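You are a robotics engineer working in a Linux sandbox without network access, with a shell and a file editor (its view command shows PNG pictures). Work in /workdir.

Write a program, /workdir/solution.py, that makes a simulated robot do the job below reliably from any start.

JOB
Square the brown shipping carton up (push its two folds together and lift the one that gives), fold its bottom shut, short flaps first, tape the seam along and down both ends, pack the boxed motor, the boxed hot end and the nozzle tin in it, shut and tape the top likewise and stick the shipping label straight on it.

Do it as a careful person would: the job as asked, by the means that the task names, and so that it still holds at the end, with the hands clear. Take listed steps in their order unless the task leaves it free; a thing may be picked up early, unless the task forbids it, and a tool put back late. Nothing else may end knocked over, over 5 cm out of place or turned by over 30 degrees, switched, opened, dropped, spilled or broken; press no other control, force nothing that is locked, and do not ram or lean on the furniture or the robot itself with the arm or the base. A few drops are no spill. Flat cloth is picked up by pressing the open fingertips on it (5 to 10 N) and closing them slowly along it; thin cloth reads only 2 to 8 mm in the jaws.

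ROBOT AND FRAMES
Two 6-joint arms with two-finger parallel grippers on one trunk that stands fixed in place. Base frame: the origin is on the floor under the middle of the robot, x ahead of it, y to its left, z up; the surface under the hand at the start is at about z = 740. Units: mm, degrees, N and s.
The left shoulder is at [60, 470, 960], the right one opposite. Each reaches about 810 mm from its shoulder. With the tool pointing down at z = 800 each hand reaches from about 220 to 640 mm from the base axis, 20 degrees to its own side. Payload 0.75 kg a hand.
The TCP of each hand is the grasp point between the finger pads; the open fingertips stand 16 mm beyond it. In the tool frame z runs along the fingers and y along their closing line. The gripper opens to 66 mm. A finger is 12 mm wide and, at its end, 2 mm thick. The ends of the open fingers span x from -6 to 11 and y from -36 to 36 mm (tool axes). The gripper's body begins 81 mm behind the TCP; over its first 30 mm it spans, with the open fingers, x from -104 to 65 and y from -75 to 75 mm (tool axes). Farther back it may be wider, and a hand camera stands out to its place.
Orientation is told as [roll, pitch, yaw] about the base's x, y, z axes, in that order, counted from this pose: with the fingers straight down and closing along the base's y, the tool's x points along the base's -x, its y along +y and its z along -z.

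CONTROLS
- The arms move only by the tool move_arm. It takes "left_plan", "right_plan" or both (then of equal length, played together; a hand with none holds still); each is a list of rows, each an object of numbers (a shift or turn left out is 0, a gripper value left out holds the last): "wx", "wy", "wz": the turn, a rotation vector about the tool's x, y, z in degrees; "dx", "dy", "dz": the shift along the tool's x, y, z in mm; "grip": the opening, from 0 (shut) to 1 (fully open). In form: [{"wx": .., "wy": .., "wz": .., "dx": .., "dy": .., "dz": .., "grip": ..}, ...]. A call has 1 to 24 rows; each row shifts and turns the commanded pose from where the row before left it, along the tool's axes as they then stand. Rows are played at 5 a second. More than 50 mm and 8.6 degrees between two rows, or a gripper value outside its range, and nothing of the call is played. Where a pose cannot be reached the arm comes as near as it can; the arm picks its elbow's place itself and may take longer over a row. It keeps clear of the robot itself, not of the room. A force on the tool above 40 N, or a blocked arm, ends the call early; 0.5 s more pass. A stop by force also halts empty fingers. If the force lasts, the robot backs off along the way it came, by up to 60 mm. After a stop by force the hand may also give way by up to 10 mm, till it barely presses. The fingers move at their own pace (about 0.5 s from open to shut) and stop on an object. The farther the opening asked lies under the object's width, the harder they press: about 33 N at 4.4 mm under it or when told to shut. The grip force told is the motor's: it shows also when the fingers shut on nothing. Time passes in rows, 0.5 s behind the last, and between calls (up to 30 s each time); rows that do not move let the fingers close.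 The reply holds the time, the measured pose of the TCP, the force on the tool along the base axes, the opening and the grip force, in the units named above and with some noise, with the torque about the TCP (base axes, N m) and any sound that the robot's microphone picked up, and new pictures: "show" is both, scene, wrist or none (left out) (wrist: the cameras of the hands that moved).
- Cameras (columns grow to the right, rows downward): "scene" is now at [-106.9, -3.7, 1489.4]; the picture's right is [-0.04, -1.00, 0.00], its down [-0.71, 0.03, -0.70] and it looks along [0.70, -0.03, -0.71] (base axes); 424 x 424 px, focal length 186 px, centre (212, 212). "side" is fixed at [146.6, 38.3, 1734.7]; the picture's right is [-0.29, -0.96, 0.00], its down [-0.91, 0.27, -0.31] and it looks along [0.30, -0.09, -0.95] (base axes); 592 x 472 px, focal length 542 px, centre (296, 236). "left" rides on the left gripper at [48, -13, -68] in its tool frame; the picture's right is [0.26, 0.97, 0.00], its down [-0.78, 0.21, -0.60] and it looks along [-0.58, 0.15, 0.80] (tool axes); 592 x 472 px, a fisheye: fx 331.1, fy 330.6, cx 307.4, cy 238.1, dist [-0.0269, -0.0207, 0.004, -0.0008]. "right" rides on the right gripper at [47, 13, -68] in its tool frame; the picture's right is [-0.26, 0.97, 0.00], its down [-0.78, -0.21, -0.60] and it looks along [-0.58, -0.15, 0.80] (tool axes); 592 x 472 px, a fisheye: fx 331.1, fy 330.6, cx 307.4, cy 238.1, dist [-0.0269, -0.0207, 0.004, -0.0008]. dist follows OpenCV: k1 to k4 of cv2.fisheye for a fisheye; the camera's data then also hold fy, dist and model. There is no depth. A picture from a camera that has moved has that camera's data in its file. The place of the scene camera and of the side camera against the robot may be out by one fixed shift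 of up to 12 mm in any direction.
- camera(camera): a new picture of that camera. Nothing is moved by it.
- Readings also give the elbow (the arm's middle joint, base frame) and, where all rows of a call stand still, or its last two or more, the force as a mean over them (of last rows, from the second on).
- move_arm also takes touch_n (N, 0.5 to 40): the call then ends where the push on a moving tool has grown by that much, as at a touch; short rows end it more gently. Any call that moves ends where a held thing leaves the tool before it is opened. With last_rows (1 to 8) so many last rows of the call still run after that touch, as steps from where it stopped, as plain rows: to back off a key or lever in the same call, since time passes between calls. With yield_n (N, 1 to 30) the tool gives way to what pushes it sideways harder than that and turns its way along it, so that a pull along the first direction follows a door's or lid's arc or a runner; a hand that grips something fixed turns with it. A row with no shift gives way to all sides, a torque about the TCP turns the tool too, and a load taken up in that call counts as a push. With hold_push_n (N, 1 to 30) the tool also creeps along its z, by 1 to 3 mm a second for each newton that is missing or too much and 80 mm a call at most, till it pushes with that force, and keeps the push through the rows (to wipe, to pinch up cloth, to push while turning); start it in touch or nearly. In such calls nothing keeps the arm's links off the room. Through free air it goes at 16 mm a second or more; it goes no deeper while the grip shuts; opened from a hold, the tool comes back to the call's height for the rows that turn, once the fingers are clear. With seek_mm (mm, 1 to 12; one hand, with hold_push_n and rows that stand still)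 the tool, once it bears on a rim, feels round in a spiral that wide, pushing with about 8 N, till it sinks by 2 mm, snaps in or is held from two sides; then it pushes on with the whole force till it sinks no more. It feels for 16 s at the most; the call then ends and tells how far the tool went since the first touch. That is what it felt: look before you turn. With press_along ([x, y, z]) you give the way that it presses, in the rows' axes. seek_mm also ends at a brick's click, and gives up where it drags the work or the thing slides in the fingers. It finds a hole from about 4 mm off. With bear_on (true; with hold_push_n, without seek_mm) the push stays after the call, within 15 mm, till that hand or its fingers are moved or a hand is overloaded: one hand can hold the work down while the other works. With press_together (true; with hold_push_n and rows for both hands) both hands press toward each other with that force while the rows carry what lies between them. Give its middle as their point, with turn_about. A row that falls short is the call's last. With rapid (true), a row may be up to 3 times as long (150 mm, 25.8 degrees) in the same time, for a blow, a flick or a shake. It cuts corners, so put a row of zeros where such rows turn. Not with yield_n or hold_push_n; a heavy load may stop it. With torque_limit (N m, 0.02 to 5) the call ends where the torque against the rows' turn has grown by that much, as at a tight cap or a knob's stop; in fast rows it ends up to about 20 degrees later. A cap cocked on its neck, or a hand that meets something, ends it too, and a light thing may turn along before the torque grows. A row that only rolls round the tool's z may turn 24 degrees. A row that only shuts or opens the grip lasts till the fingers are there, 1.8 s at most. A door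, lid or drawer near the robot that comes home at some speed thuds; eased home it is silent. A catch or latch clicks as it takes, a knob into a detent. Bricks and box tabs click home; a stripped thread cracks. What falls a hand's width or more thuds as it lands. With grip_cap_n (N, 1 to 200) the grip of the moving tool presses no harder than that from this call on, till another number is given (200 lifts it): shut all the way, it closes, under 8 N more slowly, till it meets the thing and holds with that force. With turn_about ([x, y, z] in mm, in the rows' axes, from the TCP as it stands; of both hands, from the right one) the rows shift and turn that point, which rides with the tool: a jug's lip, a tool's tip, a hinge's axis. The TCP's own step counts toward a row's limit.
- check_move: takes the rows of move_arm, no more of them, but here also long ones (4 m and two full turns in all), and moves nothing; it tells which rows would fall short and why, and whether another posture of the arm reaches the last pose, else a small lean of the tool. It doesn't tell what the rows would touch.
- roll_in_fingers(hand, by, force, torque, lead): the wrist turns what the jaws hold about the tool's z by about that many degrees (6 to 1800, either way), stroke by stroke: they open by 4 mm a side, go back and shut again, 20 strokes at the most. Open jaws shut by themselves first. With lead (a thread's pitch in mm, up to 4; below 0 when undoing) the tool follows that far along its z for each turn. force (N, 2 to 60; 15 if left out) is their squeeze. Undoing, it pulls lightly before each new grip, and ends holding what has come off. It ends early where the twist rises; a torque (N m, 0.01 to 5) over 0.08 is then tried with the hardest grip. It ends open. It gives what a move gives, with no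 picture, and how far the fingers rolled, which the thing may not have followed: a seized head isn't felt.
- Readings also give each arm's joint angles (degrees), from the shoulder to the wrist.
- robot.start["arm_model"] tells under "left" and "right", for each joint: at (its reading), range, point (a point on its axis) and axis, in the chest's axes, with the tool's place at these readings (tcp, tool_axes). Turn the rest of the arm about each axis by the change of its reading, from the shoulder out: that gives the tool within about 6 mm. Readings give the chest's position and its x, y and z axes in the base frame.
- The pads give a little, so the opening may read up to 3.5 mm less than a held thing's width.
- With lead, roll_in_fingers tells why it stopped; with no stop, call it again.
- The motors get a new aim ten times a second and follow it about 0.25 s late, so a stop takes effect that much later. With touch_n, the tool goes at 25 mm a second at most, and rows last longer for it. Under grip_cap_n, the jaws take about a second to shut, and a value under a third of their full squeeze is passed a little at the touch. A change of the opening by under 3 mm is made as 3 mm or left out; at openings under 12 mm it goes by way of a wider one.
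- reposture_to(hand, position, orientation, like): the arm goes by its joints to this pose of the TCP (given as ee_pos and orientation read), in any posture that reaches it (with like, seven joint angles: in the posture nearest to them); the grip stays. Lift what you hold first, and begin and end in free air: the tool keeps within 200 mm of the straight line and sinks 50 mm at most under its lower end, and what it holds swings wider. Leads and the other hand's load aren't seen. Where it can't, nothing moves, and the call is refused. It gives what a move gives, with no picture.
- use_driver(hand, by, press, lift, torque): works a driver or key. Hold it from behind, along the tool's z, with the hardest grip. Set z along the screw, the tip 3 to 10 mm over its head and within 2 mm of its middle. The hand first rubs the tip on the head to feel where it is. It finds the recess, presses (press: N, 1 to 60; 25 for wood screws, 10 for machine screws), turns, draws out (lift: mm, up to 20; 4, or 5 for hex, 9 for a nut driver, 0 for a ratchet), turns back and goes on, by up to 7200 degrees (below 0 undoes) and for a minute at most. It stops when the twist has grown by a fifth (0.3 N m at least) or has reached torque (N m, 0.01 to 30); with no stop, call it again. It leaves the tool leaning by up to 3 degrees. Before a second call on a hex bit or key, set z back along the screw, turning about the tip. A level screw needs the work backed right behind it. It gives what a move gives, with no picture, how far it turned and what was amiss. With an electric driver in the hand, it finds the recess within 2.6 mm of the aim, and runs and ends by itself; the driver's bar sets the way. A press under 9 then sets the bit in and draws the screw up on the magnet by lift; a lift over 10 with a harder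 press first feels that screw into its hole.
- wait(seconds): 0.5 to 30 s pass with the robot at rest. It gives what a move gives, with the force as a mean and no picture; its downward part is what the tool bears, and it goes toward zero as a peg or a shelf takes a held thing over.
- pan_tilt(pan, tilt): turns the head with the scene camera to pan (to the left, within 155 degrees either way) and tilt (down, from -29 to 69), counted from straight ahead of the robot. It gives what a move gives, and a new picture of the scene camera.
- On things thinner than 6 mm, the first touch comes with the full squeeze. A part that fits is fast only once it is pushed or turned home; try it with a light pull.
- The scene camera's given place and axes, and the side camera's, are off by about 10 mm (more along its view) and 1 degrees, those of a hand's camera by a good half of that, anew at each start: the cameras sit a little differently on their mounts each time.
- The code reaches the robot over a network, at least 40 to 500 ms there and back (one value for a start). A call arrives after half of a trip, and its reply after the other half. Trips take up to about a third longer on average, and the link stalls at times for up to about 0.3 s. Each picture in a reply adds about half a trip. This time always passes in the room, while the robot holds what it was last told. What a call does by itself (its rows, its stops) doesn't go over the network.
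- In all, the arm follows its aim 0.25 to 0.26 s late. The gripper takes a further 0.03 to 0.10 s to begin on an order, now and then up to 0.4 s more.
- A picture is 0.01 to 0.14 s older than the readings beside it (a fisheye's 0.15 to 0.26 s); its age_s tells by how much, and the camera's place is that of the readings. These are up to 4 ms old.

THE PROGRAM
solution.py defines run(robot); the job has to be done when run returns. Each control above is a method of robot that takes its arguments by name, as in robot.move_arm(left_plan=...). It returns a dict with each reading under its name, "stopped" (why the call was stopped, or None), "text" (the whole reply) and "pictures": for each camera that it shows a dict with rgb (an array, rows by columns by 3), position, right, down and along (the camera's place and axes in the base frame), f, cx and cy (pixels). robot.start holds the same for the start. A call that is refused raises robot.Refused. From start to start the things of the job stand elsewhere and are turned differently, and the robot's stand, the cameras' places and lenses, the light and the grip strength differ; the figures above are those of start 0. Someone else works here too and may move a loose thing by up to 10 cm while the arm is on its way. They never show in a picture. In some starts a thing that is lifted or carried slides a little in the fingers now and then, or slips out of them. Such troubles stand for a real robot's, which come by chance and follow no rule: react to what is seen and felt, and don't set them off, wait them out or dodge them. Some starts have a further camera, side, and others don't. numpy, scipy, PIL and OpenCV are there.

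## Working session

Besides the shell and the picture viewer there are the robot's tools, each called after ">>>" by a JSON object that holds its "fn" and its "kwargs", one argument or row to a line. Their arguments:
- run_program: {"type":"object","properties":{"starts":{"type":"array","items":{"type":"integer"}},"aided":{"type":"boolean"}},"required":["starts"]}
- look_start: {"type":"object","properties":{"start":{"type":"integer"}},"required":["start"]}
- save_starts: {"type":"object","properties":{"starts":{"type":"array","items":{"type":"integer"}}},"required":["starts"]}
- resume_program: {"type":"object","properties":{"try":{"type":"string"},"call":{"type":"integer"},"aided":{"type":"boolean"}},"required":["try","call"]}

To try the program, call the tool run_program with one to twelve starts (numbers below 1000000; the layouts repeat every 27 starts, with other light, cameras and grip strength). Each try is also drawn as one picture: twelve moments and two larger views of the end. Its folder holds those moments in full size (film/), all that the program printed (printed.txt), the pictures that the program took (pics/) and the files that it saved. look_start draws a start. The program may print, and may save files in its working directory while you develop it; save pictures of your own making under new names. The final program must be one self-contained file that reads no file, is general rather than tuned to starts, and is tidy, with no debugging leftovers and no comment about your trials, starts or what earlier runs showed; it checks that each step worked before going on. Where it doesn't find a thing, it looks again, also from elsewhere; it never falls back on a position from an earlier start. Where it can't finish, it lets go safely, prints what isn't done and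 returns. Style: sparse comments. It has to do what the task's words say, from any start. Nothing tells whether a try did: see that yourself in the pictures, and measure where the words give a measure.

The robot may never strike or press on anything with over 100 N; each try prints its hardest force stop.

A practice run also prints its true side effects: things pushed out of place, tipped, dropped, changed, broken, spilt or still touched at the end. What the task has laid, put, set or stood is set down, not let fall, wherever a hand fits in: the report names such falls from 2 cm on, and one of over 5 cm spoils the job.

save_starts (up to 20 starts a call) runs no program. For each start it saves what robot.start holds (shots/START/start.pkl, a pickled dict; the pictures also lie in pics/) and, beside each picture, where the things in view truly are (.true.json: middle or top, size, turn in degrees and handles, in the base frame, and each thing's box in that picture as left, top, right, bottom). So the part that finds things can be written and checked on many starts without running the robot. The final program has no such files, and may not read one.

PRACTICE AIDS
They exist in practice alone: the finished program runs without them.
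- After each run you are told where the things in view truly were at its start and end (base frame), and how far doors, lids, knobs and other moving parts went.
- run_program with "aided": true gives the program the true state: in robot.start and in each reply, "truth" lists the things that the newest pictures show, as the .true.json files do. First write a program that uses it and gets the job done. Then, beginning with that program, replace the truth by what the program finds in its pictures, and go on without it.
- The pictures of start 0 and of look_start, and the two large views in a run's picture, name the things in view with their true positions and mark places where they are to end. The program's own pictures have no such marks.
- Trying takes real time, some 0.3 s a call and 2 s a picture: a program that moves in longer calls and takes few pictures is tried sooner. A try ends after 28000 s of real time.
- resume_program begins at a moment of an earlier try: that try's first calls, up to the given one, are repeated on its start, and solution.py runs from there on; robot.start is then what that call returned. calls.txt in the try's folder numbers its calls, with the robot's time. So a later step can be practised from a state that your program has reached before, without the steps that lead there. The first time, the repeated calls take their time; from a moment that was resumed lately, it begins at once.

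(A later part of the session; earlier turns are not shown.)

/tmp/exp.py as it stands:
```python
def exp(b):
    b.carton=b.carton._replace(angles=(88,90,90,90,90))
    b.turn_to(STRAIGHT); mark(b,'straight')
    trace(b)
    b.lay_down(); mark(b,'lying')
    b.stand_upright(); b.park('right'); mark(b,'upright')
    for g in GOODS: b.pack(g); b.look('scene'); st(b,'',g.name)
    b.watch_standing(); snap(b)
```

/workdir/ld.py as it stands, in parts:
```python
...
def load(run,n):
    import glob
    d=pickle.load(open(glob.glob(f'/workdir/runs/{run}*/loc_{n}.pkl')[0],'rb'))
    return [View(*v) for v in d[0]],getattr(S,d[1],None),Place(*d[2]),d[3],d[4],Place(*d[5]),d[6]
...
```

```bash
cd /workdir && sed -n 420,440p src/job.py; cat src/kin.py src/cam.py src/calib.py
```

```text
            self.move('left', pose + 10 * Z, self.pressing('left', pose, -10 * Z), speed=8)

        dab(25)
        clear = self.aimed('right') + 4 * Z
        self.move('right', clear, grip=0.12, rest=3)
        self.move('right', clear - 50 * clear.R[:, 2], speed=8)
        self.move('right', self.aimed('right') + 100 * Z)
        self.park('right')
        self.move('left', self.aimed('left') + 50 * Z)
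        dab(-35)
        self.move('left', self.aimed('left') + 80 * Z)
        return self.see_label(goal).near(goal, 15, 5)
import itertools
import time
from typing import NamedTuple

import cv2
import numpy as np
from scipy.optimize import least_squares
from scipy.spatial.distance import cdist
from scipy.spatial.transform import Rotation as Rot

X, Y, Z = np.eye(3)
R0 = np.diag([-1.0, 1.0, -1.0])
HANDS = ('left', 'right')
SIDE = {'left': 1.0, 'right': -1.0}


def A(*v):
    return np.array(v, float)


def norm(v):
    return float(np.linalg.norm(v))


def unit(v):
    return np.asarray(v, float) / norm(v)


def units(v):
    return v / np.linalg.norm(v, axis=-1, keepdims=True)


def sin(a):
    return np.sin(np.radians(a))


def cos(a):
    return np.cos(np.radians(a))


def atan2(y, x):
    return np.degrees(np.arctan2(y, x))


def wrap(a, period=360.0):
    return (a + period / 2) % period - period / 2


def rot(axis, deg):
    return Rot.from_rotvec(unit(axis) * np.radians(deg)).as_matrix()


def rotvec(R):
    return np.degrees(Rot.from_matrix(R).as_rotvec())


def turned(w):
    return Rot.from_rotvec(np.radians(w)).as_matrix()


def frame(z, x):
    z = unit(z)
    x = unit(x - z * (x @ z))
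    return np.column_stack([x, np.cross(z, x), z])


def heading(deg):
    return A(cos(deg), sin(deg), 0)


def aim(azimuth, tilt, roll=0.0):
    """Tool axes: fingers leaning by tilt from straight down toward azimuth, camera underneath at roll 0."""
    return rot(Z, azimuth) @ rot(Y, -tilt) @ R0 @ rot(Z, roll)


class Pose(NamedTuple):
    p: np.ndarray
    R: np.ndarray

    def __add__(self, shift):
        return Pose(self.p + shift, self.R)

    def __sub__(self, shift):
        return Pose(self.p - shift, self.R)

    def about(self, centre, W):
        return Pose(centre + W @ (self.p - centre), W @ self.R)


def tip(p, R):
    """The tool pose that puts the fingertips at p."""
    return Pose(p - R @ A(2, 0, 16), R)


def joints_for(hand, p, R, flip=False):
    """The six joint angles for a tool pose, or None out of reach."""
    s = SIDE[hand]
    w = p - 199.7 * R[:, 2] - A(60, 470 * s, 960)
    d = norm(w)
    if not 60 < d < 605:
        return None
    az = atan2(w[1], w[0])
    q2 = atan2(norm(w[:2]), w[2]) - np.degrees(np.arccos((305.85 ** 2 + d * d - 9e4) / (611.7 * d))) - 11.23
    q3 = 191.23 - np.degrees(np.arccos((305.85 ** 2 + 9e4 - d * d) / (600 * 305.85)))
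    M = (rot(Z, az) @ rot(Y, q2 + q3)).T @ R
    k = -1.0 if flip else 1.0
    q5 = k * np.degrees(np.arccos(np.clip(M[2, 2], -1, 1)))
    q4 = atan2(k * M[1, 2], k * M[0, 2])
    q6 = atan2(k * M[2, 1], -k * M[2, 0])
    return A(-s * az, q2, q3, -s * q4, q5, -s * q6)


def chain(hand, q):
    """Points and axes of the six joints, then the tool's place and axes."""
    s = SIDE[hand]
    R = rot(Z, -s * q[0])
    shoulder, across = A(60, 470 * s, 960), R[:, 1]
    R = R @ rot(Y, q[1])
    elbow = shoulder + R @ A(59.55, 0, 300)
    R = R @ rot(Y, q[2])
    fore = R[:, 2]
    wrist = elbow + 300 * fore
    R = R @ rot(Z, -s * q[3])
    pitch = R[:, 1]
    R = R @ rot(Y, q[4]) @ rot(Z, -s * q[5])
    points = np.array([shoulder, shoulder, elbow, wrist, wrist, wrist])
    axes = np.array([-s * Z, across, across, -s * fore, pitch, -s * R[:, 2]])
    return points, axes, wrist + 199.7 * R[:, 2], R


class View:
    """A picture with its lens and its place."""

    def __init__(self, pic, position=None, axes=None, mask=None):
        self.pic = pic
        self.rgb = np.asarray(pic['rgb'])
        self.p = np.array(pic['position'], float) if position is None else position
        self.R = frame(pic['along'], np.array(pic['right'], float)) if axes is None else axes
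        self.f = A(pic['f'], pic.get('fy', pic['f']))
        self.c = A(pic['cx'], pic['cy']) - 0.5
        self.dist = pic.get('dist')
        self.mask = np.full(self.rgb.shape[:2], 255, np.uint8) if mask is None else mask

    def bend(self, t):
        k, s = self.dist, t * t
        return t * (1 + s * (k[0] + s * (k[1] + s * (k[2] + s * k[3]))))

    def lens(self, q):
        if self.dist is None:
            return q[..., :2] / np.maximum(q[..., 2:], 1e-3) * self.f + self.c
        r = np.hypot(q[..., 0], q[..., 1]) + 1e-9
        return q[..., :2] * (self.bend(np.minimum(np.arctan2(r, q[..., 2]), 1.5)) / r)[..., None] * self.f + self.c

    def unlens(self, px):
        n = (np.asarray(px, float) - self.c) / self.f
        r = np.hypot(n[..., 0], n[..., 1]) + 1e-9
        t = np.arctan(r)
        if self.dist is not None:
            for _ in range(15):
                t = t + r - self.bend(t)
        return np.concatenate([n * (np.sin(t) / r)[..., None], np.cos(t)[..., None]], -1)

    def project(self, P):
        return self.lens((np.asarray(P, float) - self.p) @ self.R)

    def on_level(self, px, z):
        d = self.unlens(px) @ self.R.T
        return self.p + d * (z - self.p[2]) / d[..., 2:]

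    def sample(self, P, image=None):
        px = self.project(P).astype(np.float32)
        return cv2.remap(self.rgb if image is None else image, px[..., 0], px[..., 1], cv2.INTER_LINEAR)


# ---------------------------------------------------------------- self-calibration

SHEETS = ((A(200, -650, 765), X, Y, 600, 1400), (A(690, -280, 700), unit(A(92, 0, 133)), Y, 420, 560))


def joint_reading(reply, hand):
    return np.delete(A(*reply[hand + '_joint angles']), 2)


def corrected(view, hand, q, zero, mount):
    """Place and axes of a hand camera, given the joints' zero errors and the mount's error."""
    p0, R0_ = chain(hand, q)[2:]
    p1, R1 = chain(hand, q + zero)[2:]
    return p1 + R1 @ (R0_.T @ (view.p - p0) + mount[:3]), R1 @ turned(mount[3:]) @ R0_.T @ view.R


def open_view(images):
    """Where a hand camera sees past its own fingers."""
    bright = np.percentile([cv2.GaussianBlur(i.max(2), (0, 0), 0.7) for i in images], 80, axis=0)
    return (bright > 0.5 * np.percentile(bright, 70)).astype(np.uint8) * 255


def features(view, mask):
    """Keypoints of a picture laid flat on the bench and on a slope behind it."""
    sift = cv2.SIFT_create(contrastThreshold=0.012, edgeThreshold=8, enable_precise_upscale=True)
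    grey, found = cv2.cvtColor(view.rgb, cv2.COLOR_RGB2GRAY), []
    for origin, a, b, rows, cols in SHEETS:
        P = origin + np.arange(rows)[:, None, None] * a + np.arange(cols)[:, None] * b
        flat, rays = view.sample(P, grey), units(P - view.p)
        seen = (view.sample(P, mask) > 250) & (rays @ view.R[:, 2] > 0.3) & (np.abs(rays @ np.cross(a, b)) > 0.35)
        room = cv2.distanceTransform(seen.astype(np.uint8), cv2.DIST_L2, 3)
        keys = {k.pt: k for k in sift.detect(flat) if 2.5 < k.size < 20 and room[int(k.pt[1]), int(k.pt[0])] > 1.5 * k.size + 5}
        keys = sorted(keys.values(), key=lambda k: -k.response)[:400]
        if len(keys) < 5:
            found.append(None)
            continue
        for k in keys:
            k.angle = 0
        keys, words = sift.compute(flat, keys)
        places = origin + np.array([k.pt for k in keys]) @ np.array([b, a])
        found.append((places, units(places - view.p) @ view.R, np.sqrt(words / (words.sum(1, keepdims=True) + 1e-9))))
    return found


def matches(found):
    """Rows of: two pictures' numbers and the rays on which they see the same point."""
    rows = []
    for a, b in itertools.combinations(range(len(found)), 2):
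        for F, G in zip(found[a], found[b]):
            if F is None or G is None:
                continue
            like = F[2] @ G[2].T * (cdist(F[0], G[0]) < 140)
            j, top = like.argmax(1), np.sort(like, 1)
            ok = (like.argmax(0)[j] == np.arange(len(j))) & (1 - top[:, -1] < 0.55 * (1 - top[:, -2])) & (top[:, -1] > 0.9)
            if ok.sum() >= 5:
                rows.append(np.column_stack([np.tile([a, b], (ok.sum(), 1)), F[1][ok], G[1][j[ok]]])[:60])
    return np.vstack(rows) if rows else np.zeros((0, 8))


def finger_tips(view, mask, p, R):
    """The camera's rays to the corners of the two open fingertips."""
    tips = []
    for side in (-1, 1):
        ys, xs = np.meshgrid(np.arange(27, 38, 0.1) * side, np.arange(-10, 20, 0.1))
        P = p + np.stack([xs, ys, 0 * xs + 16], -1) @ R.T
        lead = np.where(view.sample(P, mask) < 128, xs - 0.7 * side * ys, -99)
        tips.append(P[lead >= lead.max() - 0.4].mean(0))
    return units(np.array(tips) - view.p) @ view.R


def calibrate(shots, scene, masks):
    """Joint zeros, camera mounts and the scene camera's error that make all pictures agree."""
    found = [features(view, masks[hand]) for hand, _, view in shots]
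    rows = matches(found + [features(scene, scene.mask)])
    a, b = rows[:, :2].T.astype(int)
    last = {hand: (q, view) for hand, q, view in shots}

    def split(x):
        return dict(zip(HANDS, x[:24].reshape(2, 2, 6)))

    def misses(x):
        arms = split(x)
        poses = [corrected(view, hand, q, *arms[hand]) for hand, q, view in shots]
        p, R = map(np.array, zip(*poses, (scene.p + x[24:27], turned(x[27:]) @ scene.R)))
        da, db = np.einsum('nij,nj->ni', R[a], rows[:, 2:5]), np.einsum('nij,nj->ni', R[b], rows[:, 5:])
        na, nb = np.cross(da, p[b] - p[a]), np.cross(db, p[b] - p[a])
        out = [331 * (na * db).sum(1) / np.sqrt((na * na + nb * nb).sum(1) + 400)]
        for hand, (q, view) in last.items():
            eye, axes = corrected(view, hand, q, *arms[hand])
            tcp, tool = chain(hand, q + arms[hand][0])[2:]
            eye, d = (eye - tcp) @ tool, tips[hand] @ axes.T @ tool
            out.append((eye + d * (16 - eye[2]) / d[:, 2:])[:, :2].ravel() - A(6.8, -33.5, 6.8, 33.5))
        return np.concatenate(out)

    spread = A(*[2, 1, 1, 3, 3, 3, 6, 6, 6, 1.5, 1.5, 1.5] * 2, 15, 15, 15, 1.5, 1.5, 1.5)
    x = np.zeros(30)
    for scale in (30, 30, 15, 15, 8, 8, 4, 4, 2, 2, 1, 1, 1, 0.7, 0.7, 0.7):
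        tips = {hand: finger_tips(View(view.pic, *corrected(view, hand, q, *split(x)[hand])), masks[hand],
                                  *chain(hand, q + split(x)[hand][0])[2:]) for hand, (q, view) in last.items()}
        r = misses(x)
        weight = 1 / (3 * scale * (1 + (r / scale) ** 2))
        weight[-8:] = 3 if scale < 3 else 0
        J = np.column_stack([(misses(x + 1e-3 * e) - r) * 1e3 * weight for e in np.eye(30)])
        x = x - np.linalg.solve(J.T @ J + np.diag(spread ** -2), J.T @ (r * weight) + x / spread ** 2)
    return split(x), x[24:], int((np.abs(r) < 1).sum())
```

```bash
cd /workdir && cat src/rig.py src/see.py
```

```text
# ---------------------------------------------------------------- moving and looking

HOME = A(15, -25, 115, 0, 80, 10)
SURVEY = ((15, -25, 115, 0, 80, 10), (0, 35, 80, 70, 110, -30), (0, 15, 135, 100, 95, -65), (25, -20, 135, 80, 35, -120),
          (45, 20, 60, -30, 90, -105), (70, 5, 130, -105, 55, -135), (60, -10, 125, -105, 35, -10), (65, 10, 125, -80, 50, 100),
          (35, 25, 45, 25, 100, 35), (-5, 20, 90, 45, 50, 140), (-5, 5, 125, 100, 35, 70))
STIFF = A(48, 265, 227, 85, 60, 7.2)
LOW, HIGH = A(-170, -100, 15, -168, -100, -169), A(170, 69, 175, 168, 124, 169)


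class Trouble(Exception):
    """A step that did not work."""


def solve(hand, pose):
    q = joints_for(hand, *pose)
    return q if q is not None and (LOW < q).all() and (q < HIGH).all() else None


def lag(hand, q, way):
    """How far the joints trail their command under gravity and friction."""
    points, axes, p, R = chain(hand, q)
    lever = (axes * np.cross(p - 90 * R[:, 2] - points, -Z)).sum(1) / 1000
    return way * (A(0.15, 0.3, 0.5, 0.32, 0.25, 0.3) + A(0, 0.6, 0, 0, 0, 0) * lever) - A(0, 1.7, 0.5, 5, 6, 0) * lever


class Rig:
    def __init__(self, robot):
        self.robot, self.reply = robot, robot.start
        self.zero, self.mount, self.way, self.trim = ({h: np.zeros(6) for h in HANDS} for _ in range(4))
        self.scene_error, self.masks, self.shift = np.zeros(6), {}, np.zeros(3)
        self.sent = {h: self.reading(h) for h in HANDS}
        self.goal = {h: self.joints(h) for h in HANDS}

    def reading(self, hand):
        R = Rot.from_euler('xyz', self.reply[hand + '_orientation'], degrees=True).as_matrix() @ R0
        return Pose(A(*self.reply[hand + '_ee_pos']), R)

    def joints(self, hand):
        return joint_reading(self.reply, hand) + self.zero[hand]

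    def at(self, hand, q):
        return Pose(*chain(hand, q)[2:]) + self.shift

    def pose(self, hand):
        return self.at(hand, self.joints(hand))

    def aimed(self, hand):
        return self.at(hand, self.goal[hand])

    def force(self, hand):
        return A(*self.reply[hand + '_contact_force'])

    def width(self, hand):
        return self.reply[hand + '_gripper_width']

    def play(self, paths, grip=None, show=None, **options):
        """Sends both hands' joint paths as rows; False if a call was stopped."""
        rows = {h: [] for h in paths}
        for qs in zip(*paths.values()):
            ends = {}
            for h, q in zip(paths, qs):
                self.way[h] = np.clip(self.way[h] + (q - self.goal[h]) / 0.15, -1, 1)
                self.goal[h] = q
                p, R = chain(h, q - self.zero[h] + self.trim[h] + lag(h, q, self.way[h]))[2:]
                ends[h] = p - self.sent[h].p, rotvec(self.sent[h].R.T @ R)
            n = int(max(max(norm(d) / 49, norm(w) / 8.5) for d, w in ends.values())) + 1
            for h, (d, w) in ends.items():
                for _ in range(n):
                    p, R = self.sent[h]
                    row = dict(zip(('dx', 'dy', 'dz', 'wx', 'wy', 'wz'), map(float, np.append(d @ R, w) / n)))
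                    rows[h].append(row if grip is None else dict(row, grip=float(grip)))
                    self.sent[h] = Pose(p + d / n, R @ turned(w / n))
        count = len(rows[next(iter(rows))])
        for i in range(0, count, 24):
            if show and i + 24 >= count:
                options['show'] = show
            self.reply = self.robot.move_arm(**{h + '_plan': r[i:i + 24] for h, r in rows.items()}, **options)
            if self.reply['stopped']:
                for h in paths:
                    self.sent[h], self.goal[h] = self.reading(h), self.joints(h)
                return False
        return True

    def go(self, speed=35, swing=False, rest=0, **options):
        """Moves the hands named left and right through a pose or a list of poses, on straight lines or by their joints."""
        routes = {h: options.pop(h) for h in HANDS if h in options}
        routes = {h: [r] if isinstance(r, Pose) else r for h, r in routes.items()}
        paths = {h: [self.goal[h]] for h in routes}
        for poses in zip(*routes.values()):
            legs = {h: self.leg(h, paths[h][-1], pose, swing) for h, pose in zip(routes, poses)}
            n = 1
            for h, leg in legs.items():
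                marks = [chain(h, leg(t))[2:] for t in np.linspace(0, 1, 5)]
                for (p0, Ra), (p1, Rb) in zip(marks, marks[1:]):
                    n = max(n, int(4 * max(norm(p1 - p0), 5.5 * norm(rotvec(Ra.T @ Rb))) / speed) + 1)
            for h, leg in legs.items():
                paths[h] += [leg(i / n) for i in range(1, n + 1)]
        if swing:
            self.trim.update({h: np.zeros(6) for h in routes})
        return self.play({h: path[1:] + path[-1:] * rest for h, path in paths.items()}, **options)

    def leg(self, hand, q0, pose, swing):
        def reach(target):
            q = solve(hand, target - self.shift)
            if q is None:
                raise Trouble(f'the {hand} hand cannot reach {target.p.round()}')
            return q

        if swing:
            q1 = reach(pose)
            return lambda t: q0 + (q1 - q0) * t
        p, R = self.at(hand, q0)
        w = rotvec(R.T @ pose.R)
        return lambda t: reach(Pose(p + (pose.p - p) * t, R @ turned(w * t))) if t else q0

    def pressing(self, hand, pose, force, point=None):
        """The pose to command so that the soft arm, held at pose, pushes with force."""
        q = self.leg(hand, self.goal[hand], pose, True)(1)
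        points, axes = chain(hand, q)[:2]
        torque = (axes * np.cross((pose.p if point is None else point) - points, force)).sum(1) / 1000
        return self.at(hand, q + np.degrees(torque / STIFF))

    def move(self, hand, *poses, **options):
        return self.go(**{hand: list(poses)}, **options)

    def settle(self, *hands, within=1.5):
        """Trims the command until the free hands are where they were sent."""
        for _ in range(3):
            off = [h for h in hands if norm(self.pose(h).p - self.aimed(h).p) > within]
            if not off:
                break
            for h in off:
                miss = self.goal[h] - self.joints(h)
                miss[np.abs(miss) < 0.12] = 0
                self.trim[h] = np.clip(self.trim[h] + miss * (miss * self.way[h] >= 0), -2, 2)
                self.way[h] = np.where(miss == 0, self.way[h], np.sign(miss))
            self.play({h: [self.goal[h]] for h in off})

    def touch_down(self, *hands, depth=20):
        """Lowers the hands in small steps until each bears on something."""
        free = {h: None for h in hands}
        for _ in range(depth // 3):
            self.go(**{h: self.aimed(h) - 3 * Z for h in free})
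            for h in list(free):
                push = self.force(h)[2]
                free[h] = push if free[h] is None else min(push, free[h] + 1)
                if push > free[h] + 6:
                    del free[h]
            if not free:
                return True
        return False

    def grip(self, hand, opening, **options):
        return self.play({hand: [self.goal[hand]] * 3}, grip=opening, **options)

    def park(self, *hands, **options):
        return self.go(**{h: self.at(h, HOME) for h in hands}, swing=True, **options)

    def look(self, camera):
        view = View(self.robot.camera(camera=camera)['pictures'][camera])
        if camera not in HANDS:
            return View(view.pic, view.p + self.scene_error[:3] + self.shift, turned(self.scene_error[3:]) @ view.R)
        p, R = corrected(view, camera, joint_reading(self.reply, camera), self.zero[camera], self.mount[camera])
        return View(view.pic, p + self.shift, R, self.masks.get(camera))

    def take_command(self):
        start = self.reply
        for h in HANDS:
            self.reply = self.robot.reposture_to(hand=h, position=start[h + '_ee_pos'], orientation=start[h + '_orientation'],
                                                 like=start[h + '_joint angles'])

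    def survey(self):
        """Looks at the bench from many postures and learns from that where the hands and cameras truly are."""
        shots = []
        for q in SURVEY:
            self.go(**{h: self.at(h, q) for h in HANDS}, swing=True, speed=42, rest=2, grip=1, show='wrist')
            shots += [(h, joint_reading(self.reply, h), View(self.reply['pictures'][h])) for h in HANDS]
        self.masks = {h: open_view([view.rgb for hand, _, view in shots if hand == h]) for h in HANDS}
        arms, self.scene_error, agreeing = calibrate(shots, self.look('scene'), self.masks)
        if agreeing < 500:
            raise Trouble('the cameras could not be calibrated')
        for h, (zero, mount) in arms.items():
            self.zero[h], self.mount[h], self.goal[h] = zero, mount, self.goal[h] + zero


# ---------------------------------------------------------------- finding things

BENCH, BOARD, CARD = 740.0, 14.0, 3.5
HANDLE, ROLL, ROLLER = A(48, 0, 43), A(130.5, 26.5, 67), A(234, -33.5, 43)


class Place(NamedTuple):
    """Where a thing stands: a point, its turn, the angles of its hinges and how well it matched the pictures."""
    p: np.ndarray
    yaw: float
    angles: tuple = ()
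    match: float = 0.0

    @property
    def along(self):
        return heading(self.yaw)

    @property
    def across(self):
        return heading(self.yaw + 90)

    def at(self, s, t, z=0.0):
        return self.p + s * self.along + t * self.across + z * Z

    def near(self, other, mm, degrees):
        return norm((self.p - other.p)[:2]) < mm and abs(wrap(self.yaw - other.yaw)) < degrees


def vantage(hand, target, far, tilt):
    """A pose from which the hand's camera sees the target past the fingers."""
    azimuth = atan2(target[1] - 470 * SIDE[hand], target[0] - 60)
    R = aim(azimuth, tilt)
    return Pose(target - far * aim(azimuth, tilt + 21)[:, 2] - R @ A(47, -13 * SIDE[hand], -68), R)


class Edges:
    """A picture's edges, sorted by direction."""

    def __init__(self, view):
        self.view, self.maps = view, {}
        light = np.log(view.rgb.astype(np.float32) + 15)
        grey = light.mean(2, keepdims=True)
        image = cv2.GaussianBlur(grey, (0, 0), 0.9)[..., None] + 2 * cv2.GaussianBlur(light - grey, (0, 0), 1.5)
        gx, gy = (cv2.Sobel(image, cv2.CV_32F, *order) / 8 for order in ((1, 0), (0, 1)))
        xx, xy, yy = (gx * gx).mean(2), (gx * gy).mean(2), (gy * gy).mean(2)
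        angle, power = 0.5 * np.arctan2(2 * xy, xx - yy), np.hypot(2 * xy, xx - yy)
        rows, cols = np.indices(power.shape, dtype=np.float32)
        strength = power / (power + 2 * np.median(power[view.mask > 0]) + 3e-5)
        for k in (-1, 1):
            strength *= power >= cv2.remap(power, cols + k * np.cos(angle), rows + k * np.sin(angle), cv2.INTER_LINEAR)
        self.sorted = [strength * np.exp(-(wrap(np.degrees(angle) + 90 - 15 * k, 180) / 18) ** 2) for k in range(12)]
        self.clear = cv2.erode(view.mask, np.ones((7, 7)), borderValue=0) > 0

    def support(self, P, T, slack):
        """How well edges through the points P along T agree with the picture; 0 where it can't tell."""
        px = self.view.project(P)
        d = self.view.project(P + T) - px
        blur = int(slack * self.view.f[0] / norm(P.reshape(-1, 3).mean(0) - self.view.p))
        if blur not in self.maps:
            disc = cv2.getStructuringElement(cv2.MORPH_ELLIPSE, (2 * (blur // 2) + 1,) * 2)
            sigma = 0.9 + 0.5 * blur
            maps = [cv2.GaussianBlur(cv2.dilate(m, disc), (0, 0), sigma) * max(1, 2.5 * sigma / len(disc)) for m in self.sorted]
            self.maps[blur] = (np.minimum(maps, 1) - 0.2) * self.clear
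        maps = self.maps[blur]
        k = np.rint(atan2(d[..., 1], d[..., 0]) / 15).astype(int) % 12
        (u, c), (v, r) = (np.modf(np.clip(px[..., i], 0, maps.shape[2 - i] - 2)) for i in (0, 1))
        c, r = c.astype(int), r.astype(int)
        return ((maps[k, r, c] * (1 - u) + maps[k, r, c + 1] * u) * (1 - v)
                + (maps[k, r + 1, c] * (1 - u) + maps[k, r + 1, c + 1] * u) * v)


class Shape:
    """Points on the edges of blocks (a corner and three sides each) and of level rings (middle and radius)."""

    def __init__(self, blocks=(), rings=(), spacing=6):
        self.blocks, P, T = np.array(blocks).reshape(-1, 4, 3), [], []
        for corner, *sides in self.blocks:
            for k, side in enumerate(sides):
                n = int(norm(side) / spacing + 0.3)
                starts = corner + np.array([0 * side, sides[k - 1], sides[k - 2], sides[k - 1] + sides[k - 2]])
                P.append((starts + (np.arange(n)[:, None, None] + 0.5) / max(n, 1) * side).reshape(-1, 3))
                T.append(np.tile(unit(side), (4 * n, 1)))
        for middle, radius in rings:
            spokes = np.array([heading(a) for a in np.arange(0, 360, 40 * spacing / radius)])
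            P.append(middle + radius * spokes)
            T.append(np.cross(Z, spokes))
        self.P, self.T = np.vstack(P), np.vstack(T)

    def seen_from(self, eye):
        inverse, pad = np.linalg.inv(self.blocks[:, 1:]), 0.05 / np.linalg.norm(self.blocks[:, None, 1:], axis=-1)
        u, d = (self.P - self.blocks[:, :1]) @ inverse, (eye - self.P) @ inverse + 1e-9
        t0, t1 = (pad - u) / d, (1 - pad - u) / d
        free = ~(np.maximum(np.minimum(t0, t1).max(-1), 0) < np.maximum(t0, t1).min(-1)).any(0)
        return self.P[free], self.T[free]


def cuboid(length, width, low, high, middle=0.0):
    return A(middle - length / 2, -width / 2, low), length * X, width * Y, (high - low) * Z


def tube(skew, upper, lower):
    """The carton about its middle, with the flaps' angles at either end in the order front, right, back, left."""
    slant, corner, blocks = heading(skew), -110 * X - 75 * heading(skew), []
    for k, (way, length, half) in enumerate(((X, 220, 50.5), (slant, 150, 47), (-X, 220, 50.5), (-slant, 150, 47))):
        out = np.cross(way, Z)
        blocks.append((corner - half * Z, length * way, CARD * out, 2 * half * Z))
        for up, f in ((Z, upper[k]), (-Z, lower[k])):
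            blocks.append((corner + half * up + 2 * way, (length - 4) * way, CARD * (out * cos(f) + up * sin(f)),
                           74.5 * (up * cos(f) - out * sin(f))))
        corner = corner + length * way
    return np.array(blocks)


def raised(blocks, z):
    return Shape(blocks + np.array([z * Z, 0 * Z, 0 * Z, 0 * Z]), spacing=14)


def lying(skew, far=0):
    return raised(tube(skew, [0] * 4, [far] * 4) @ rot(X, 90).T, CARD + 75 * sin(skew))


def on_side(skew):
    return lying(skew, 90)


def upside_down(skew, *flaps):
    return raised(tube(skew, flaps, [0] * 4), 125.5)


def upright(skew, *flaps):
    return raised(tube(skew, flaps, [90] * 4), 54)


def agreement(pictures, shape, about, places):
    """The pictures' support for the shape at each of the places (x, y, z, yaw), and the number of points judged."""
    total, count = np.zeros(len(places)), 0
    turns = Rot.from_euler('z', places[:, 3:], degrees=True).as_matrix().transpose(0, 2, 1)
    for edges, slack in pictures:
        P, T = shape.seen_from((edges.view.p - about[:3]) @ rot(Z, about[3]))
        step = 1 + len(P) * len(places) // 600000
        votes = edges.support(P[::step] @ turns + places[:, None, :3], T[::step] @ turns, slack)
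        total, count = total + step * votes.sum(1), count + step * np.count_nonzero(votes[0])
    return total, count


def locate(views, model, guess, mm, degrees, hinges=(), rise=0):
    """Fits the model to the pictures within mm and degrees of the guess; hinges gives the range of each angle."""
    edges = [Edges(view) for view in views]

    def grid(x, step, n, m):
        spin = min(degrees / m, step * 57 / size)
        axes = [np.arange(-k, k + 1) * d for k, d in ((n, step), (n, step), (int(rise > 0 and n < 3), step), (m * (degrees > 0), spin))]
        return x + np.stack(np.meshgrid(*axes, indexing='ij'), -1).reshape(-1, 4)

    def refine(x, angles, steps):
        for step in steps:
            pictures, places = [(e, step) for e in edges], grid(x, step, 2, 2)
            x = places[agreement(pictures, model(*angles), x, places)[0].argmax()]
            for k, (low, high) in enumerate(hinges):
                fine = step * (1.3 if k else 0.6)
                tries = np.arange(low, high + 0.1, fine) if step > 2 else np.unique(np.clip(angles[k] + fine * np.arange(-2, 3), low, high))
                places = x[None] if k else grid(x, step, 1, 1)
                scores = np.array([agreement(pictures, model(*angles[:k], a, *angles[k + 1:]), x, places)[0] for a in tries])
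                i, j = np.unravel_index(scores.argmax(), scores.shape)
                x, angles = places[j], (*angles[:k], float(tries[i]), *angles[k + 1:])
        score, count = agreement([(e, 1) for e in edges], model(*angles), x, x[None])
        return score[0], count, x, angles

    shape, x = model(*guess.angles), np.append(guess.p, guess.yaw)
    size = np.linalg.norm(shape.P[:, :2], axis=1).mean()
    places = grid(x, 7, max(3, int(mm / 7)), max(1, int(degrees * size / 400)))
    scores, found = agreement([(e, 7) for e in edges], shape, x, places)[0], []
    for _ in range(5):
        best = places[scores.argmax()]
        scores[np.linalg.norm((places - best) * A(1, 1, 1, size / 57), axis=1) < 15] = -np.inf
        found.append(refine(best, guess.angles, (3, 1.5)))
    score, count, x, angles = refine(*max(found, key=lambda f: f[0])[2:], (2.5, 1.2, 0.6, 0.3))
    return Place(x[:3], x[3], angles, score / max(count, 0.25 * len(shape.P)) + 0.2)


def gun_shape():
    return Shape([cuboid(137, 21, 28, 58, 2)], [(ROLL, 54), (ROLL, 37.5), (ROLLER + 25.5 * Z, 11.5)])


def held_gun_shape():
    """The gun about the place of the grip, with the jaws' closing line as z."""
    blocks = [cuboid(137, 21, 28, 58, 2), (A(93, -11, 19), 75 * X, 75 * Y, 48 * Z), (ROLLER - A(11, 5, 25.5), 22 * X, 10 * Y, 51 * Z)]
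    shape, W = Shape(blocks, [(ROLL, 54), (ROLL, 37.5), (ROLL - 48 * Z, 54)]), rot(X, 90)
    shape.blocks[:, 0] -= HANDLE
    shape.blocks, shape.P, shape.T = shape.blocks @ W, (shape.P - HANDLE) @ W, shape.T @ W
    return shape


def label_shape():
    return Shape([cuboid(114, 76, -0.3, 0.2)])


class Good(NamedTuple):
    name: str
    size: tuple
    colour: tuple
    spot: float
    lean: float
    roll: float

    def shape(self):
        length, width, height = self.size
        return Shape([cuboid(length, width, 0, height)]) if length > width else Shape(rings=[(height * Z, width / 2)])


def patch(middle, along, across, step=2):
    """A grid of points about the middle, reaching as far as the two vectors either way."""
    a, b = (np.linspace(-1, 1, int(2 * norm(v) / step) + 1) for v in (along, across))
    return middle + a[:, None, None] * along + b[:, None] * across


def spot_good(views, good, middle, reach):
    """Finds one of the goods by its colour, then by its edges."""
    P = patch(middle + good.size[2] * Z, reach * X, reach * Y)
    light = np.log(views[0].sample(P).astype(np.float32) + 15)
    seen = views[0].sample(P, views[0].mask) > 250
    like = cv2.blur((light - np.median(light[seen], axis=0)) @ A(*good.colour) * seen, (21, 21))
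    like = cv2.GaussianBlur(like, (0, 0), 4)
    best = P[np.unravel_index(like.argmax(), like.shape)] - good.size[2] * Z
    found = locate(views, good.shape, Place(best, -80), 28, 90 * (good.size[0] > good.size[1]))
    return found if like.max() > 0.15 else found._replace(match=0)
```

```bash
cd /workdir && cat src/devrig.py src/exp.py ed.py ld.py last.sh dry.py dry_extra.py mont.py
```

```text
import pickle, os
np.set_printoptions(precision=2,suppress=True,linewidth=150)
class Counter:
    def __init__(s, robot): s.r=robot; s.n=0; s.start=robot.start; s.Refused=robot.Refused; s.truth=robot.start.get('truth',[]); s.T={}
    def __getattr__(s, k):
        f=getattr(s.r,k)
        def g(**kw):
            r=f(**kw); s.n+=1
            if 'truth' in r: s.truth=r['truth']
            if r.get('stopped'): print('STOP',s.n,r['stopped'][:75])
            return r
        return g
def freeze(v):
    if isinstance(v,dict): return {k:freeze(x) for k,x in v.items()}
    if isinstance(v,(Pose,Place)): return ('@',type(v).__name__,tuple(v))
    return ('@',v.__name__,None) if callable(v) else v
def thaw(v):
    if isinstance(v,dict): return {k:thaw(x) for k,x in v.items()}
    if isinstance(v,tuple) and len(v)==3 and isinstance(v[0],str) and v[0]=='@': return globals()[v[1]](*v[2]) if v[2] else globals()[v[1]]
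    return v
def dev(robot, cls=None):
    c=Counter(robot); b=(cls or Rig).__new__(cls or Rig)
    if RESUME:
        b.__init__(c); st=pickle.load(open(f'/workdir/runs/{RESUME[0]}/mark_{RESUME[1]}.pkl','rb')); b.__dict__.update(thaw(st)); b.robot=c; c.n=RESUME[1]
        return b
    b.__init__(c); b.take_command()
    f='/workdir/cal/%d_%d.pkl'%tuple(np.round(robot.start['pictures']['scene']['f']*A(10,0)+A(0,robot.start['head pan, tilt'][1]*10)))
    if os.path.exists(f):
        b.zero,b.mount,b.scene_error,b.masks=pickle.load(open(f,'rb'))
        for h in HANDS: b.goal[h]=b.goal[h]+b.zero[h]
    else:
        b.survey(); pickle.dump((b.zero,b.mount,b.scene_error,b.masks),open('cal_'+os.path.basename(f),'wb'))
    b.park(*HANDS)
    return b
def mark(b,name):
    print('MARK',name,b.robot.n)
    d={k:v for k,v in b.__dict__.items() if k!='robot'}; d['reply']={k:v for k,v in b.reply.items() if k!='pictures'}
    pickle.dump(freeze(d),open(f'mark_{b.robot.n}.pkl','wb'))
def truth(b):
    return {t['name'].replace('brown shipping carton', 'c').replace(' flap', ''): t for t in b.robot.truth}
def fmt(v,d=0): return '['+' '.join(f'{x:.{d}f}' for x in v)+']'
def rep(b,*hands):
    for h in hands or HANDS:
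        p,R=b.pose(h); a=b.aimed(h)
        print(f"#{b.robot.n} {h[0]} at{fmt(p)} e{fmt(p-a.p)}{fmt(rotvec(R@a.R.T))} F{fmt(b.reply[h+'_contact_force'])} q{fmt(b.joints(h))} w{b.width(h)}")
def carton(b):
    T = truth(b)
    known=[T[n]['now'] if n!='c back wall' else 180-T[n]['now'] for n in ('c left wall','c right wall','c back wall') if n in T]
    a=known[0] if known else 88
    P,Q,U,V=[],[],[],[]
    l,h,w=np.eye(3); s=l*cos(a)+w*sin(a); m=l*sin(a)-w*cos(a)
    for n,p,ax,e in (('front',-75*s-1.75*w,l,50.5),('back',75*s+1.75*w,-l,50.5),('left',-110*l-1.75*m,-s,47),('right',110*l+1.75*m,s,47)):
        t=T.get('c' if n=='front' else f'c {n} wall')
        if t: P.append(p); Q.append(t['centre'])
        if t and n in('left','back'): U.append(-h); V.append(t['axis'])
        for end,k in (('top',1),('bottom',-1)):
            t=T.get(f'c {n} {end}')
            if t: P.append(p+k*e*h); Q.append(t['pivot']); U.append(k*ax); V.append(t['axis'])
    if 'c inside' in T: P.append(-75*s+74.5*w-44.5*h); Q.append(T['c inside']['top'])
    P,Q=np.array(P),np.array(Q)
    R=Rot.align_vectors(np.vstack([Q-Q.mean(0),100*np.array(V)]),np.vstack([P-P.mean(0),100*np.array(U)]))[0].as_matrix()
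    return Q.mean(0)-R@P.mean(0),R[:,0],R[:,2],R[:,1],a
def st(b,tag='',*names):
    T = truth(b)
    o = ' '.join(f"{''.join(w[0] for w in n.split()[1:])}={t['now']:.0f}" for n, t in sorted(T.items()) if 'now' in t and abs(t['now'])>1.5 and 'wall' not in n)
    try:
        c,l,w,h,a=carton(b); o+=f" a={a:.0f} c{fmt(c)} l{atan2(l[1],l[0]):.0f}/{l[2]*57:.0f} hz{h[2]:.2f}"
    except Exception: o+=' ?'
    for n in names:
        if n in T: o += f" | {n[-6:]} {fmt(T[n].get('centre', T[n].get('top')))} y{T[n].get('yaw')} t{T[n].get('tilt')}"
    print(' T',tag,o)
_locate=locate; DEV=[]
def locate(views,model,guess,*a,**k):
    t=time.process_time(); f=_locate(views,model,guess,*a,**k); b=DEV[0]
    pickle.dump(([(v.pic,v.p,v.R,v.mask) for v in views],model.__name__,tuple(guess),a,k,tuple(f),b.robot.truth),open(f'loc_{b.robot.n}.pkl','wb'))
    print(f'#{b.robot.n} SEE {model.__name__[:7]} {fmt(f.p)} {f.yaw:.0f} {fmt(f.angles)} m{f.match:.2f}',end='')
    if guess.angles and b.robot.truth: st(b)
    else: print()
    return f
def trace(b,*hands):
    go=type(b).go
    def g(s,**k):
        r=go(s,**k); hs=[h for h in hands if h in k]
        if hs: rep(s,*hs)
        if 'gun' in hands and 'right' in k: gunstate(s)
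        st(s,s.robot.n); return r
    type(b).go=g
def run(robot):
    b=dev(robot,globals().get('Job')); DEV.append(b)
    try: exp(b)
    except Exception as e:
        import traceback; print('FAIL',repr(e),[f'{f.name}:{f.lineno}' for f in traceback.extract_tb(e.__traceback__)][1:])
    finally: mark(b,'end')
def snap(b,*cams):
    for c in cams or ('side',): b.robot.camera(camera=c)
def gunstate(b):
    T=truth(b); g=T.get('red tape gun')
    if not g or not g.get('handles'): return print(' gun ?')
    p,R=b.pose('right'); h=A(*g['handles'][0]); v=A(*g['centre'])-h
    G=Rot.align_vectors([unit(v),-R[:,1]],[unit(A(93.7,16.6,0)),Y],weights=[1000,1])[0].as_matrix()
    P=h+G@A(234,-33.5,0); u=v@R; o=f" gun t{atan2(u[2],u[0]):.0f} sk{atan2(u[1],np.hypot(u[0],u[2]))+10:.0f} reach{fmt((P-p-R@PIVOT)@G)} F{fmt(b.force('right'))} q3={b.joints('right')[2]:.0f}"
    try:
        c,l,w,hh,a=carton(b); l=heading(b.carton.yaw+wrap(atan2(l[1],l[0])-b.carton.yaw,180)); o+=f" swz{fmt(np.array([-l,np.cross(Z,l),Z])@(P-c-54*Z))}"
    except Exception: pass
    print(o,end='')
def exp(b):
    go=b.move
    def move(h,*ps,**k):
        r=go(h,*ps,**k)
        if ps[-1].p[1]<100 and ps[-1].p[2]<900: rep(b,h); st(b)
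    b.move=move
    try:
        for g in GOODS[:2]: b.pack(g); st(b,'',g.name)
    finally: del b.move
import re
def sub(a,b,f='job'):
    p=f'/workdir/src/{f}.py'; s=open(p).read(); assert s.count(a)==1,(s.count(a),a); open(p,'w').write(s.replace(a,b))
def put(code,f='job'):
    """replace (or append) a def by name"""
    p=f'/workdir/src/{f}.py'; s=open(p).read(); code=code.strip('\n')
    m=re.match(r'( *)(def|class) (\w+)',code); ind,name=m[1],m[3]
    m=re.search(rf'^{ind}(def|class) {name}\b.*\n((?:{ind} .*)?\n)*',s,re.M)
    if m: old=m[0].rstrip('\n'); s=s[:m.start()]+code+s[m.start()+len(old):]
    else: s=s.rstrip('\n')+('\n\n' if ind else '\n\n\n')+code+'\n'
    open(p,'w').write(s)
import pickle, numpy as np, cv2
import solution as S
from solution import *
locate=S._locate
def load(run,n):
    import glob
    d=pickle.load(open(glob.glob(f'/workdir/runs/{run}*/loc_{n}.pkl')[0],'rb'))
    return [View(*v) for v in d[0]],getattr(S,d[1],None),Place(*d[2]),d[3],d[4],Place(*d[5]),d[6]
def overlay(view,shape,place,size=500):
    W=rot(Z,place.yaw); P,T=shape.seen_from((view.p-place.p)@W); px=view.project(P@W.T+place.p)
    px0=np.clip(px,0,np.array(view.rgb.shape[1::-1])); lo,hi=px0.min(0)-15,px0.max(0)+15; k=size/max(hi-lo)
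    im=cv2.warpAffine(view.rgb,np.array([[k,0,-lo[0]*k],[0,k,-lo[1]*k]]),(size,size),flags=cv2.INTER_CUBIC)
    for x,y in (px-lo)*k: cv2.circle(im,(int(x),int(y)),1,(0,255,0),-1)
    return im
def show(ims,cols):
    ims=ims+[0*ims[0]]*(-len(ims)%cols)
    cv2.imwrite('/workdir/v/a.jpg',np.vstack([np.hstack(ims[i:i+cols]) for i in range(0,len(ims),cols)])[...,::-1])
D=$(ls -d /workdir/runs/* | tail -1); echo $D; sed 's/\.0\b//g' $D/printed.txt | grep -v '^ *$' | cut -c1-${W:-150} | tail -${N:-70}; python3 /workdir/mont.py /workdir/v/a.jpg ${C:-3} ${S:-1} $(ls $D/pics/*.png | grep -v 000_ | tail -${P:-9})
import sys, os, pickle, numpy as np, traceback
os.makedirs('/tmp/dry',exist_ok=True); os.chdir('/tmp/dry'); sys.path.insert(0,'/workdir')
import solution as S
start=pickle.load(open('/workdir/shots/0/start.pkl','rb'))
class Fake:
    Refused=Exception; start=start
    def camera(s,camera): return start
    def wait(s,**k): return start
    def reposture_to(s,**k): return start
def play(self,paths,grip=None,show=None,**o):
    who=[f'{f.name}:{f.lineno}' for f in traceback.extract_stack() if f.name not in('go','both','move','play','grip','park','g')][-1]
    for h,qs in paths.items():
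        bad=[]
        for q in qs:
            pts=S.chain(h,q)[0]; w=pts[3]
            if (w[0]<230 and w[2]<861) or q[2]<28 or abs(q[4])<12 or np.abs(q-self.goal[h]).max()>25 or max(abs(q[3]),abs(q[5]))>162 or q[1]>65: bad.append((S.fmt(w),S.fmt(q)))
            self.goal[h]=q
        if bad: print('WARN',who,h,len(bad),*bad[len(bad)//2])
        self.reply=dict(self.reply); self.reply[h+'_joint angles']=np.insert(q-self.zero[h],2,0)
        if len(sys.argv)>1 and sys.argv[1] in who: print(who,h,S.fmt(self.aimed(h).p),S.fmt(q))
    return True
S.locate=lambda v,m,g,*a,**k:g._replace(match=1)
S.Rig.touch_down=lambda *a,**k:True
S.Rig.play=play; S.Rig.settle=S.st=S.rep=S.mark=S.trace=lambda *a,**k:None
if os.path.exists('/workdir/dry_extra.py'): exec(open('/workdir/dry_extra.py').read())
S.run(Fake()); print('dry ok')
S.gunstate=lambda b:None
S.spot_good=lambda v,g,m,r:S.Place(S.A(dict(m=570,e=480,t=340)[g.name.split()[-1][0]],350,754),-70,(),1)
_sz=S.Job.seize
def sz(s,h,t,sh,g,w,f):
    s.width=lambda h:w
    return _sz(s,h,t,sh,g,w,f)
S.Job.seize=sz
import sys, cv2, numpy as np, os
# mont.py out cols scale files...
out, cols, sc = sys.argv[1], int(sys.argv[2]), float(sys.argv[3])
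ims=[]
for f in sys.argv[4:]:
    im=cv2.imread(f); im=cv2.resize(im,None,fx=sc,fy=sc,interpolation=cv2.INTER_CUBIC if sc>1 else cv2.INTER_AREA)
    cv2.putText(im,os.path.basename(f)[:-4],(3,14),0,0.5,(0,255,255),1); ims.append(im)
H=max(i.shape[0] for i in ims); W=max(i.shape[1] for i in ims)
rows=(len(ims)+cols-1)//cols
M=np.zeros((rows*H,cols*W,3),np.uint8)
for k,im in enumerate(ims): M[k//cols*H:k//cols*H+im.shape[0],k%cols*W:k%cols*W+im.shape[1]]=im
cv2.imwrite(out,M)
```

View /workdir/start0/pics/000_side.png

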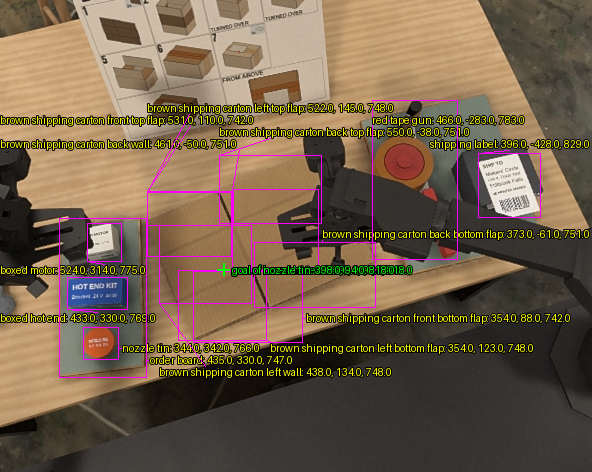

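```bash
cd /workdir && cat runs/087*/printed.txt | cut -c1-170 | tail -40; ls runs/087*/ runs/087*/pics | head -70; python3 -c "
import json
for t in json.load(open('/workdir/shots/0/pics/000_side.true.json')) if isinstance(json.load(open('/workdir/shots/0/pics/000_side.true.json')),list) else []: print({k:v for k,v in t.items() if k!='box'}) if 'carton' not in t['name'] else None
"
```

```text
#238 SEE shape [514 321 754] -94 [] m0.59
#244 SEE shape [515 320 754] -94 [] m0.58
#247 SEE shape [513 322 754] -94 [] m0.56
#250 l at[390 24 861] e[-6 -0 -1][0 0 -0] F[1 -0 1] q[51 39 68 9 64 -42] w49.6
 T  bb=90 fb=90 lb=90 a=88 c[397 8 792] l-91/-0 hz1.00
#253 l at[395 26 786] e[0 2 -1][-0 0 0] F[1 -1 1] q[50 46 71 10 54 -44] w49.6
 T  bb=90 fb=90 lb=90 rb=90 a=88 c[397 8 792] l-91/0 hz1.00
#255 l at[364 23 787] e[2 -1 2][-1 -0 -0] F[-7 7 0] q[47 51 62 24 72 -49] w49.6
 T  bb=90 fb=90 lb=90 rb=90 a=88 c[397 8 792] l-90/0 hz1.00
#258 l at[364 25 882] e[2 1 -3][0 0 0] F[0 -2 -5] q[47 45 56 23 84 -43] w59.7
 T  bb=90 fb=90 lb=90 a=88 c[396 8 792] l-90/-0 hz1.00
#263 SEE upright [395 13 740] -89 [93 -3 -0 0 -0] m0.35 T  bb=90 lb=90 rb=90 a=88 c[397 9 792] l-90/-0 hz1.00
 T  bb=90 lb=90 rb=90 a=88 c[397 9 792] l-90/-0 hz1.00 |  motor [358 19 767] y-92.0 t3
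#266 SEE shape [424 334 754] -103 [] m0.58
#272 SEE shape [473 323 754] -103 [] m0.53
#275 SEE shape [472 325 754] -103 [] m0.52
#278 SEE shape [471 324 754] -102 [] m0.59
#281 l at[393 23 849] e[-2 -2 -1][0 0 -0] F[1 -1 4] q[51 41 68 9 63 -42] w47.3
 T  bb=90 fb=90 lb=90 a=88 c[396 8 792] l-90/-0 hz1.00
#285 l at[400 18 802] e[5 -7 27][-2 -1 1] F[-5 7 23] q[50 44 71 10 53 -43] w48.7
 T  bb=90 fb=90 ft=-5 lb=90 rb=90 a=88 c[396 8 792] l-90/0 hz1.00
#287 l at[426 20 788] e[-2 -5 14][-1 -1 -0] F[1 -3 1] q[54 43 79 -15 35 -27] w47.3
 T  bb=90 fb=90 ft=-2 lb=90 rb=90 a=88 c[397 9 792] l-90/0 hz1.00
#290 l at[424 23 875] e[-4 -2 1][-0 0 -0] F[1 -1 -6] q[54 35 75 -11 49 -32] w58.3
 T  bb=90 fb=90 lb=90 a=88 c[398 9 792] l-91/-0 hz1.00
#295 SEE upright [396 13 740] -90 [93 -3 -0 0 -3] m0.33 T  bb=90 lb=90 rb=90 a=88 c[398 9 792] l-91/0 hz1.00
 T  bb=90 lb=90 rb=90 a=88 c[398 9 792] l-91/0 hz1.00 | ot end [434 16 762] y-87.0 t0
MARK end 295
runs/087_start0/:
calls.txt
film
film.png
loc_238.pkl
loc_244.pkl
loc_247.pkl
loc_263.pkl
loc_266.pkl
loc_272.pkl
loc_275.pkl
loc_278.pkl
loc_295.pkl
mark_295.pkl
pics
printed.txt
solution.py

runs/087_start0/pics:
285_left.json
285_left.png
286_scene.json
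286_scene.png
292_left.json
292_left.png
295_left.json
295_left.png
302_side.json
302_side.png
305_side.json
305_side.png
310_left.json
310_left.png
311_right.json
311_right.png
312_scene.json
312_scene.png
314_left.json
314_left.png
315_scene.json
315_scene.png
321_left.json
321_left.png
324_left.json
324_left.png
327_left.json
327_left.png
335_side.json
335_side.png
338_side.json
338_side.png
343_left.json
343_left.png
344_right.json
344_right.png
345_scene.json
345_scene.png
```

```bash
cd /workdir && python3 - <<'E'
import cv2,numpy as np
ims=[]
for f in ('302_side','305_side','335_side','338_side'):
    im=cv2.imread(f'runs/087_start0/pics/{f}.png')[170:350,130:370]
    ims.append(cv2.resize(im,None,fx=2.5,fy=2.5,interpolation=cv2.INTER_CUBIC))
for f in ('343_left','344_right'):
    ims.append(cv2.resize(cv2.imread(f'runs/087_start0/pics/{f}.png'),(600,450)))
cv2.imwrite('v/a.jpg',np.vstack([np.hstack(ims[i:i+2]) for i in (0,2,4)]))
E
python3 - <<'E'
import json
d=json.load(open('/workdir/shots/0/pics/000_side.true.json'))
print(type(d))
L=d if isinstance(d,list) else d.get('things')
for t in L:
    if 'carton' not in t['name'] or 'inside' in t['name']: print({k:v for k,v in t.items() if k!='box'})
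E
```

```text
<class 'dict'>
{'name': 'boxed motor', 'centre': [524.0, 314.0, 775.0], 'size': [72.0, 50.0, 42.0], 'yaw': -95.0, 'tilt': 0, 'foot_top_z': [754.0, 796.0]}
{'name': 'brown shipping carton inside', 'top': [398.0, 94.0, 818.0], 'size': [208.0, 138.0], 'yaw': -83.0}
{'name': 'boxed hot end', 'centre': [433.0, 330.0, 769.0], 'size': [96.0, 48.0, 30.0], 'yaw': -104.0, 'tilt': 0, 'foot_top_z': [754.0, 784.0]}
{'name': 'nozzle tin', 'centre': [344.0, 342.0, 766.0], 'size': [53.0, 53.0, 24.0], 'yaw': -100.0, 'tilt': 0, 'foot_top_z': [754.0, 778.0]}
{'name': 'shipping label', 'centre': [396.0, -428.0, 829.0], 'size': [76.0, 114.0, 0.0], 'yaw': -93.0, 'tilt': 0, 'foot_top_z': [828.0, 830.0]}
{'name': 'red tape gun', 'centre': [466.0, -283.0, 783.0], 'size': [307.0, 125.0, 58.0], 'yaw': -1.0, 'tilt': 0, 'foot_top_z': [754.0, 812.0], 'handles': [[372.0, -298.0, 783.0]]}
{'name': 'order board', 'centre': [435.0, 330.0, 747.0], 'size': [150.0, 280.0, 14.0], 'yaw': -100.0, 'tilt': 0, 'foot_top_z': [740.0, 754.0]}
```

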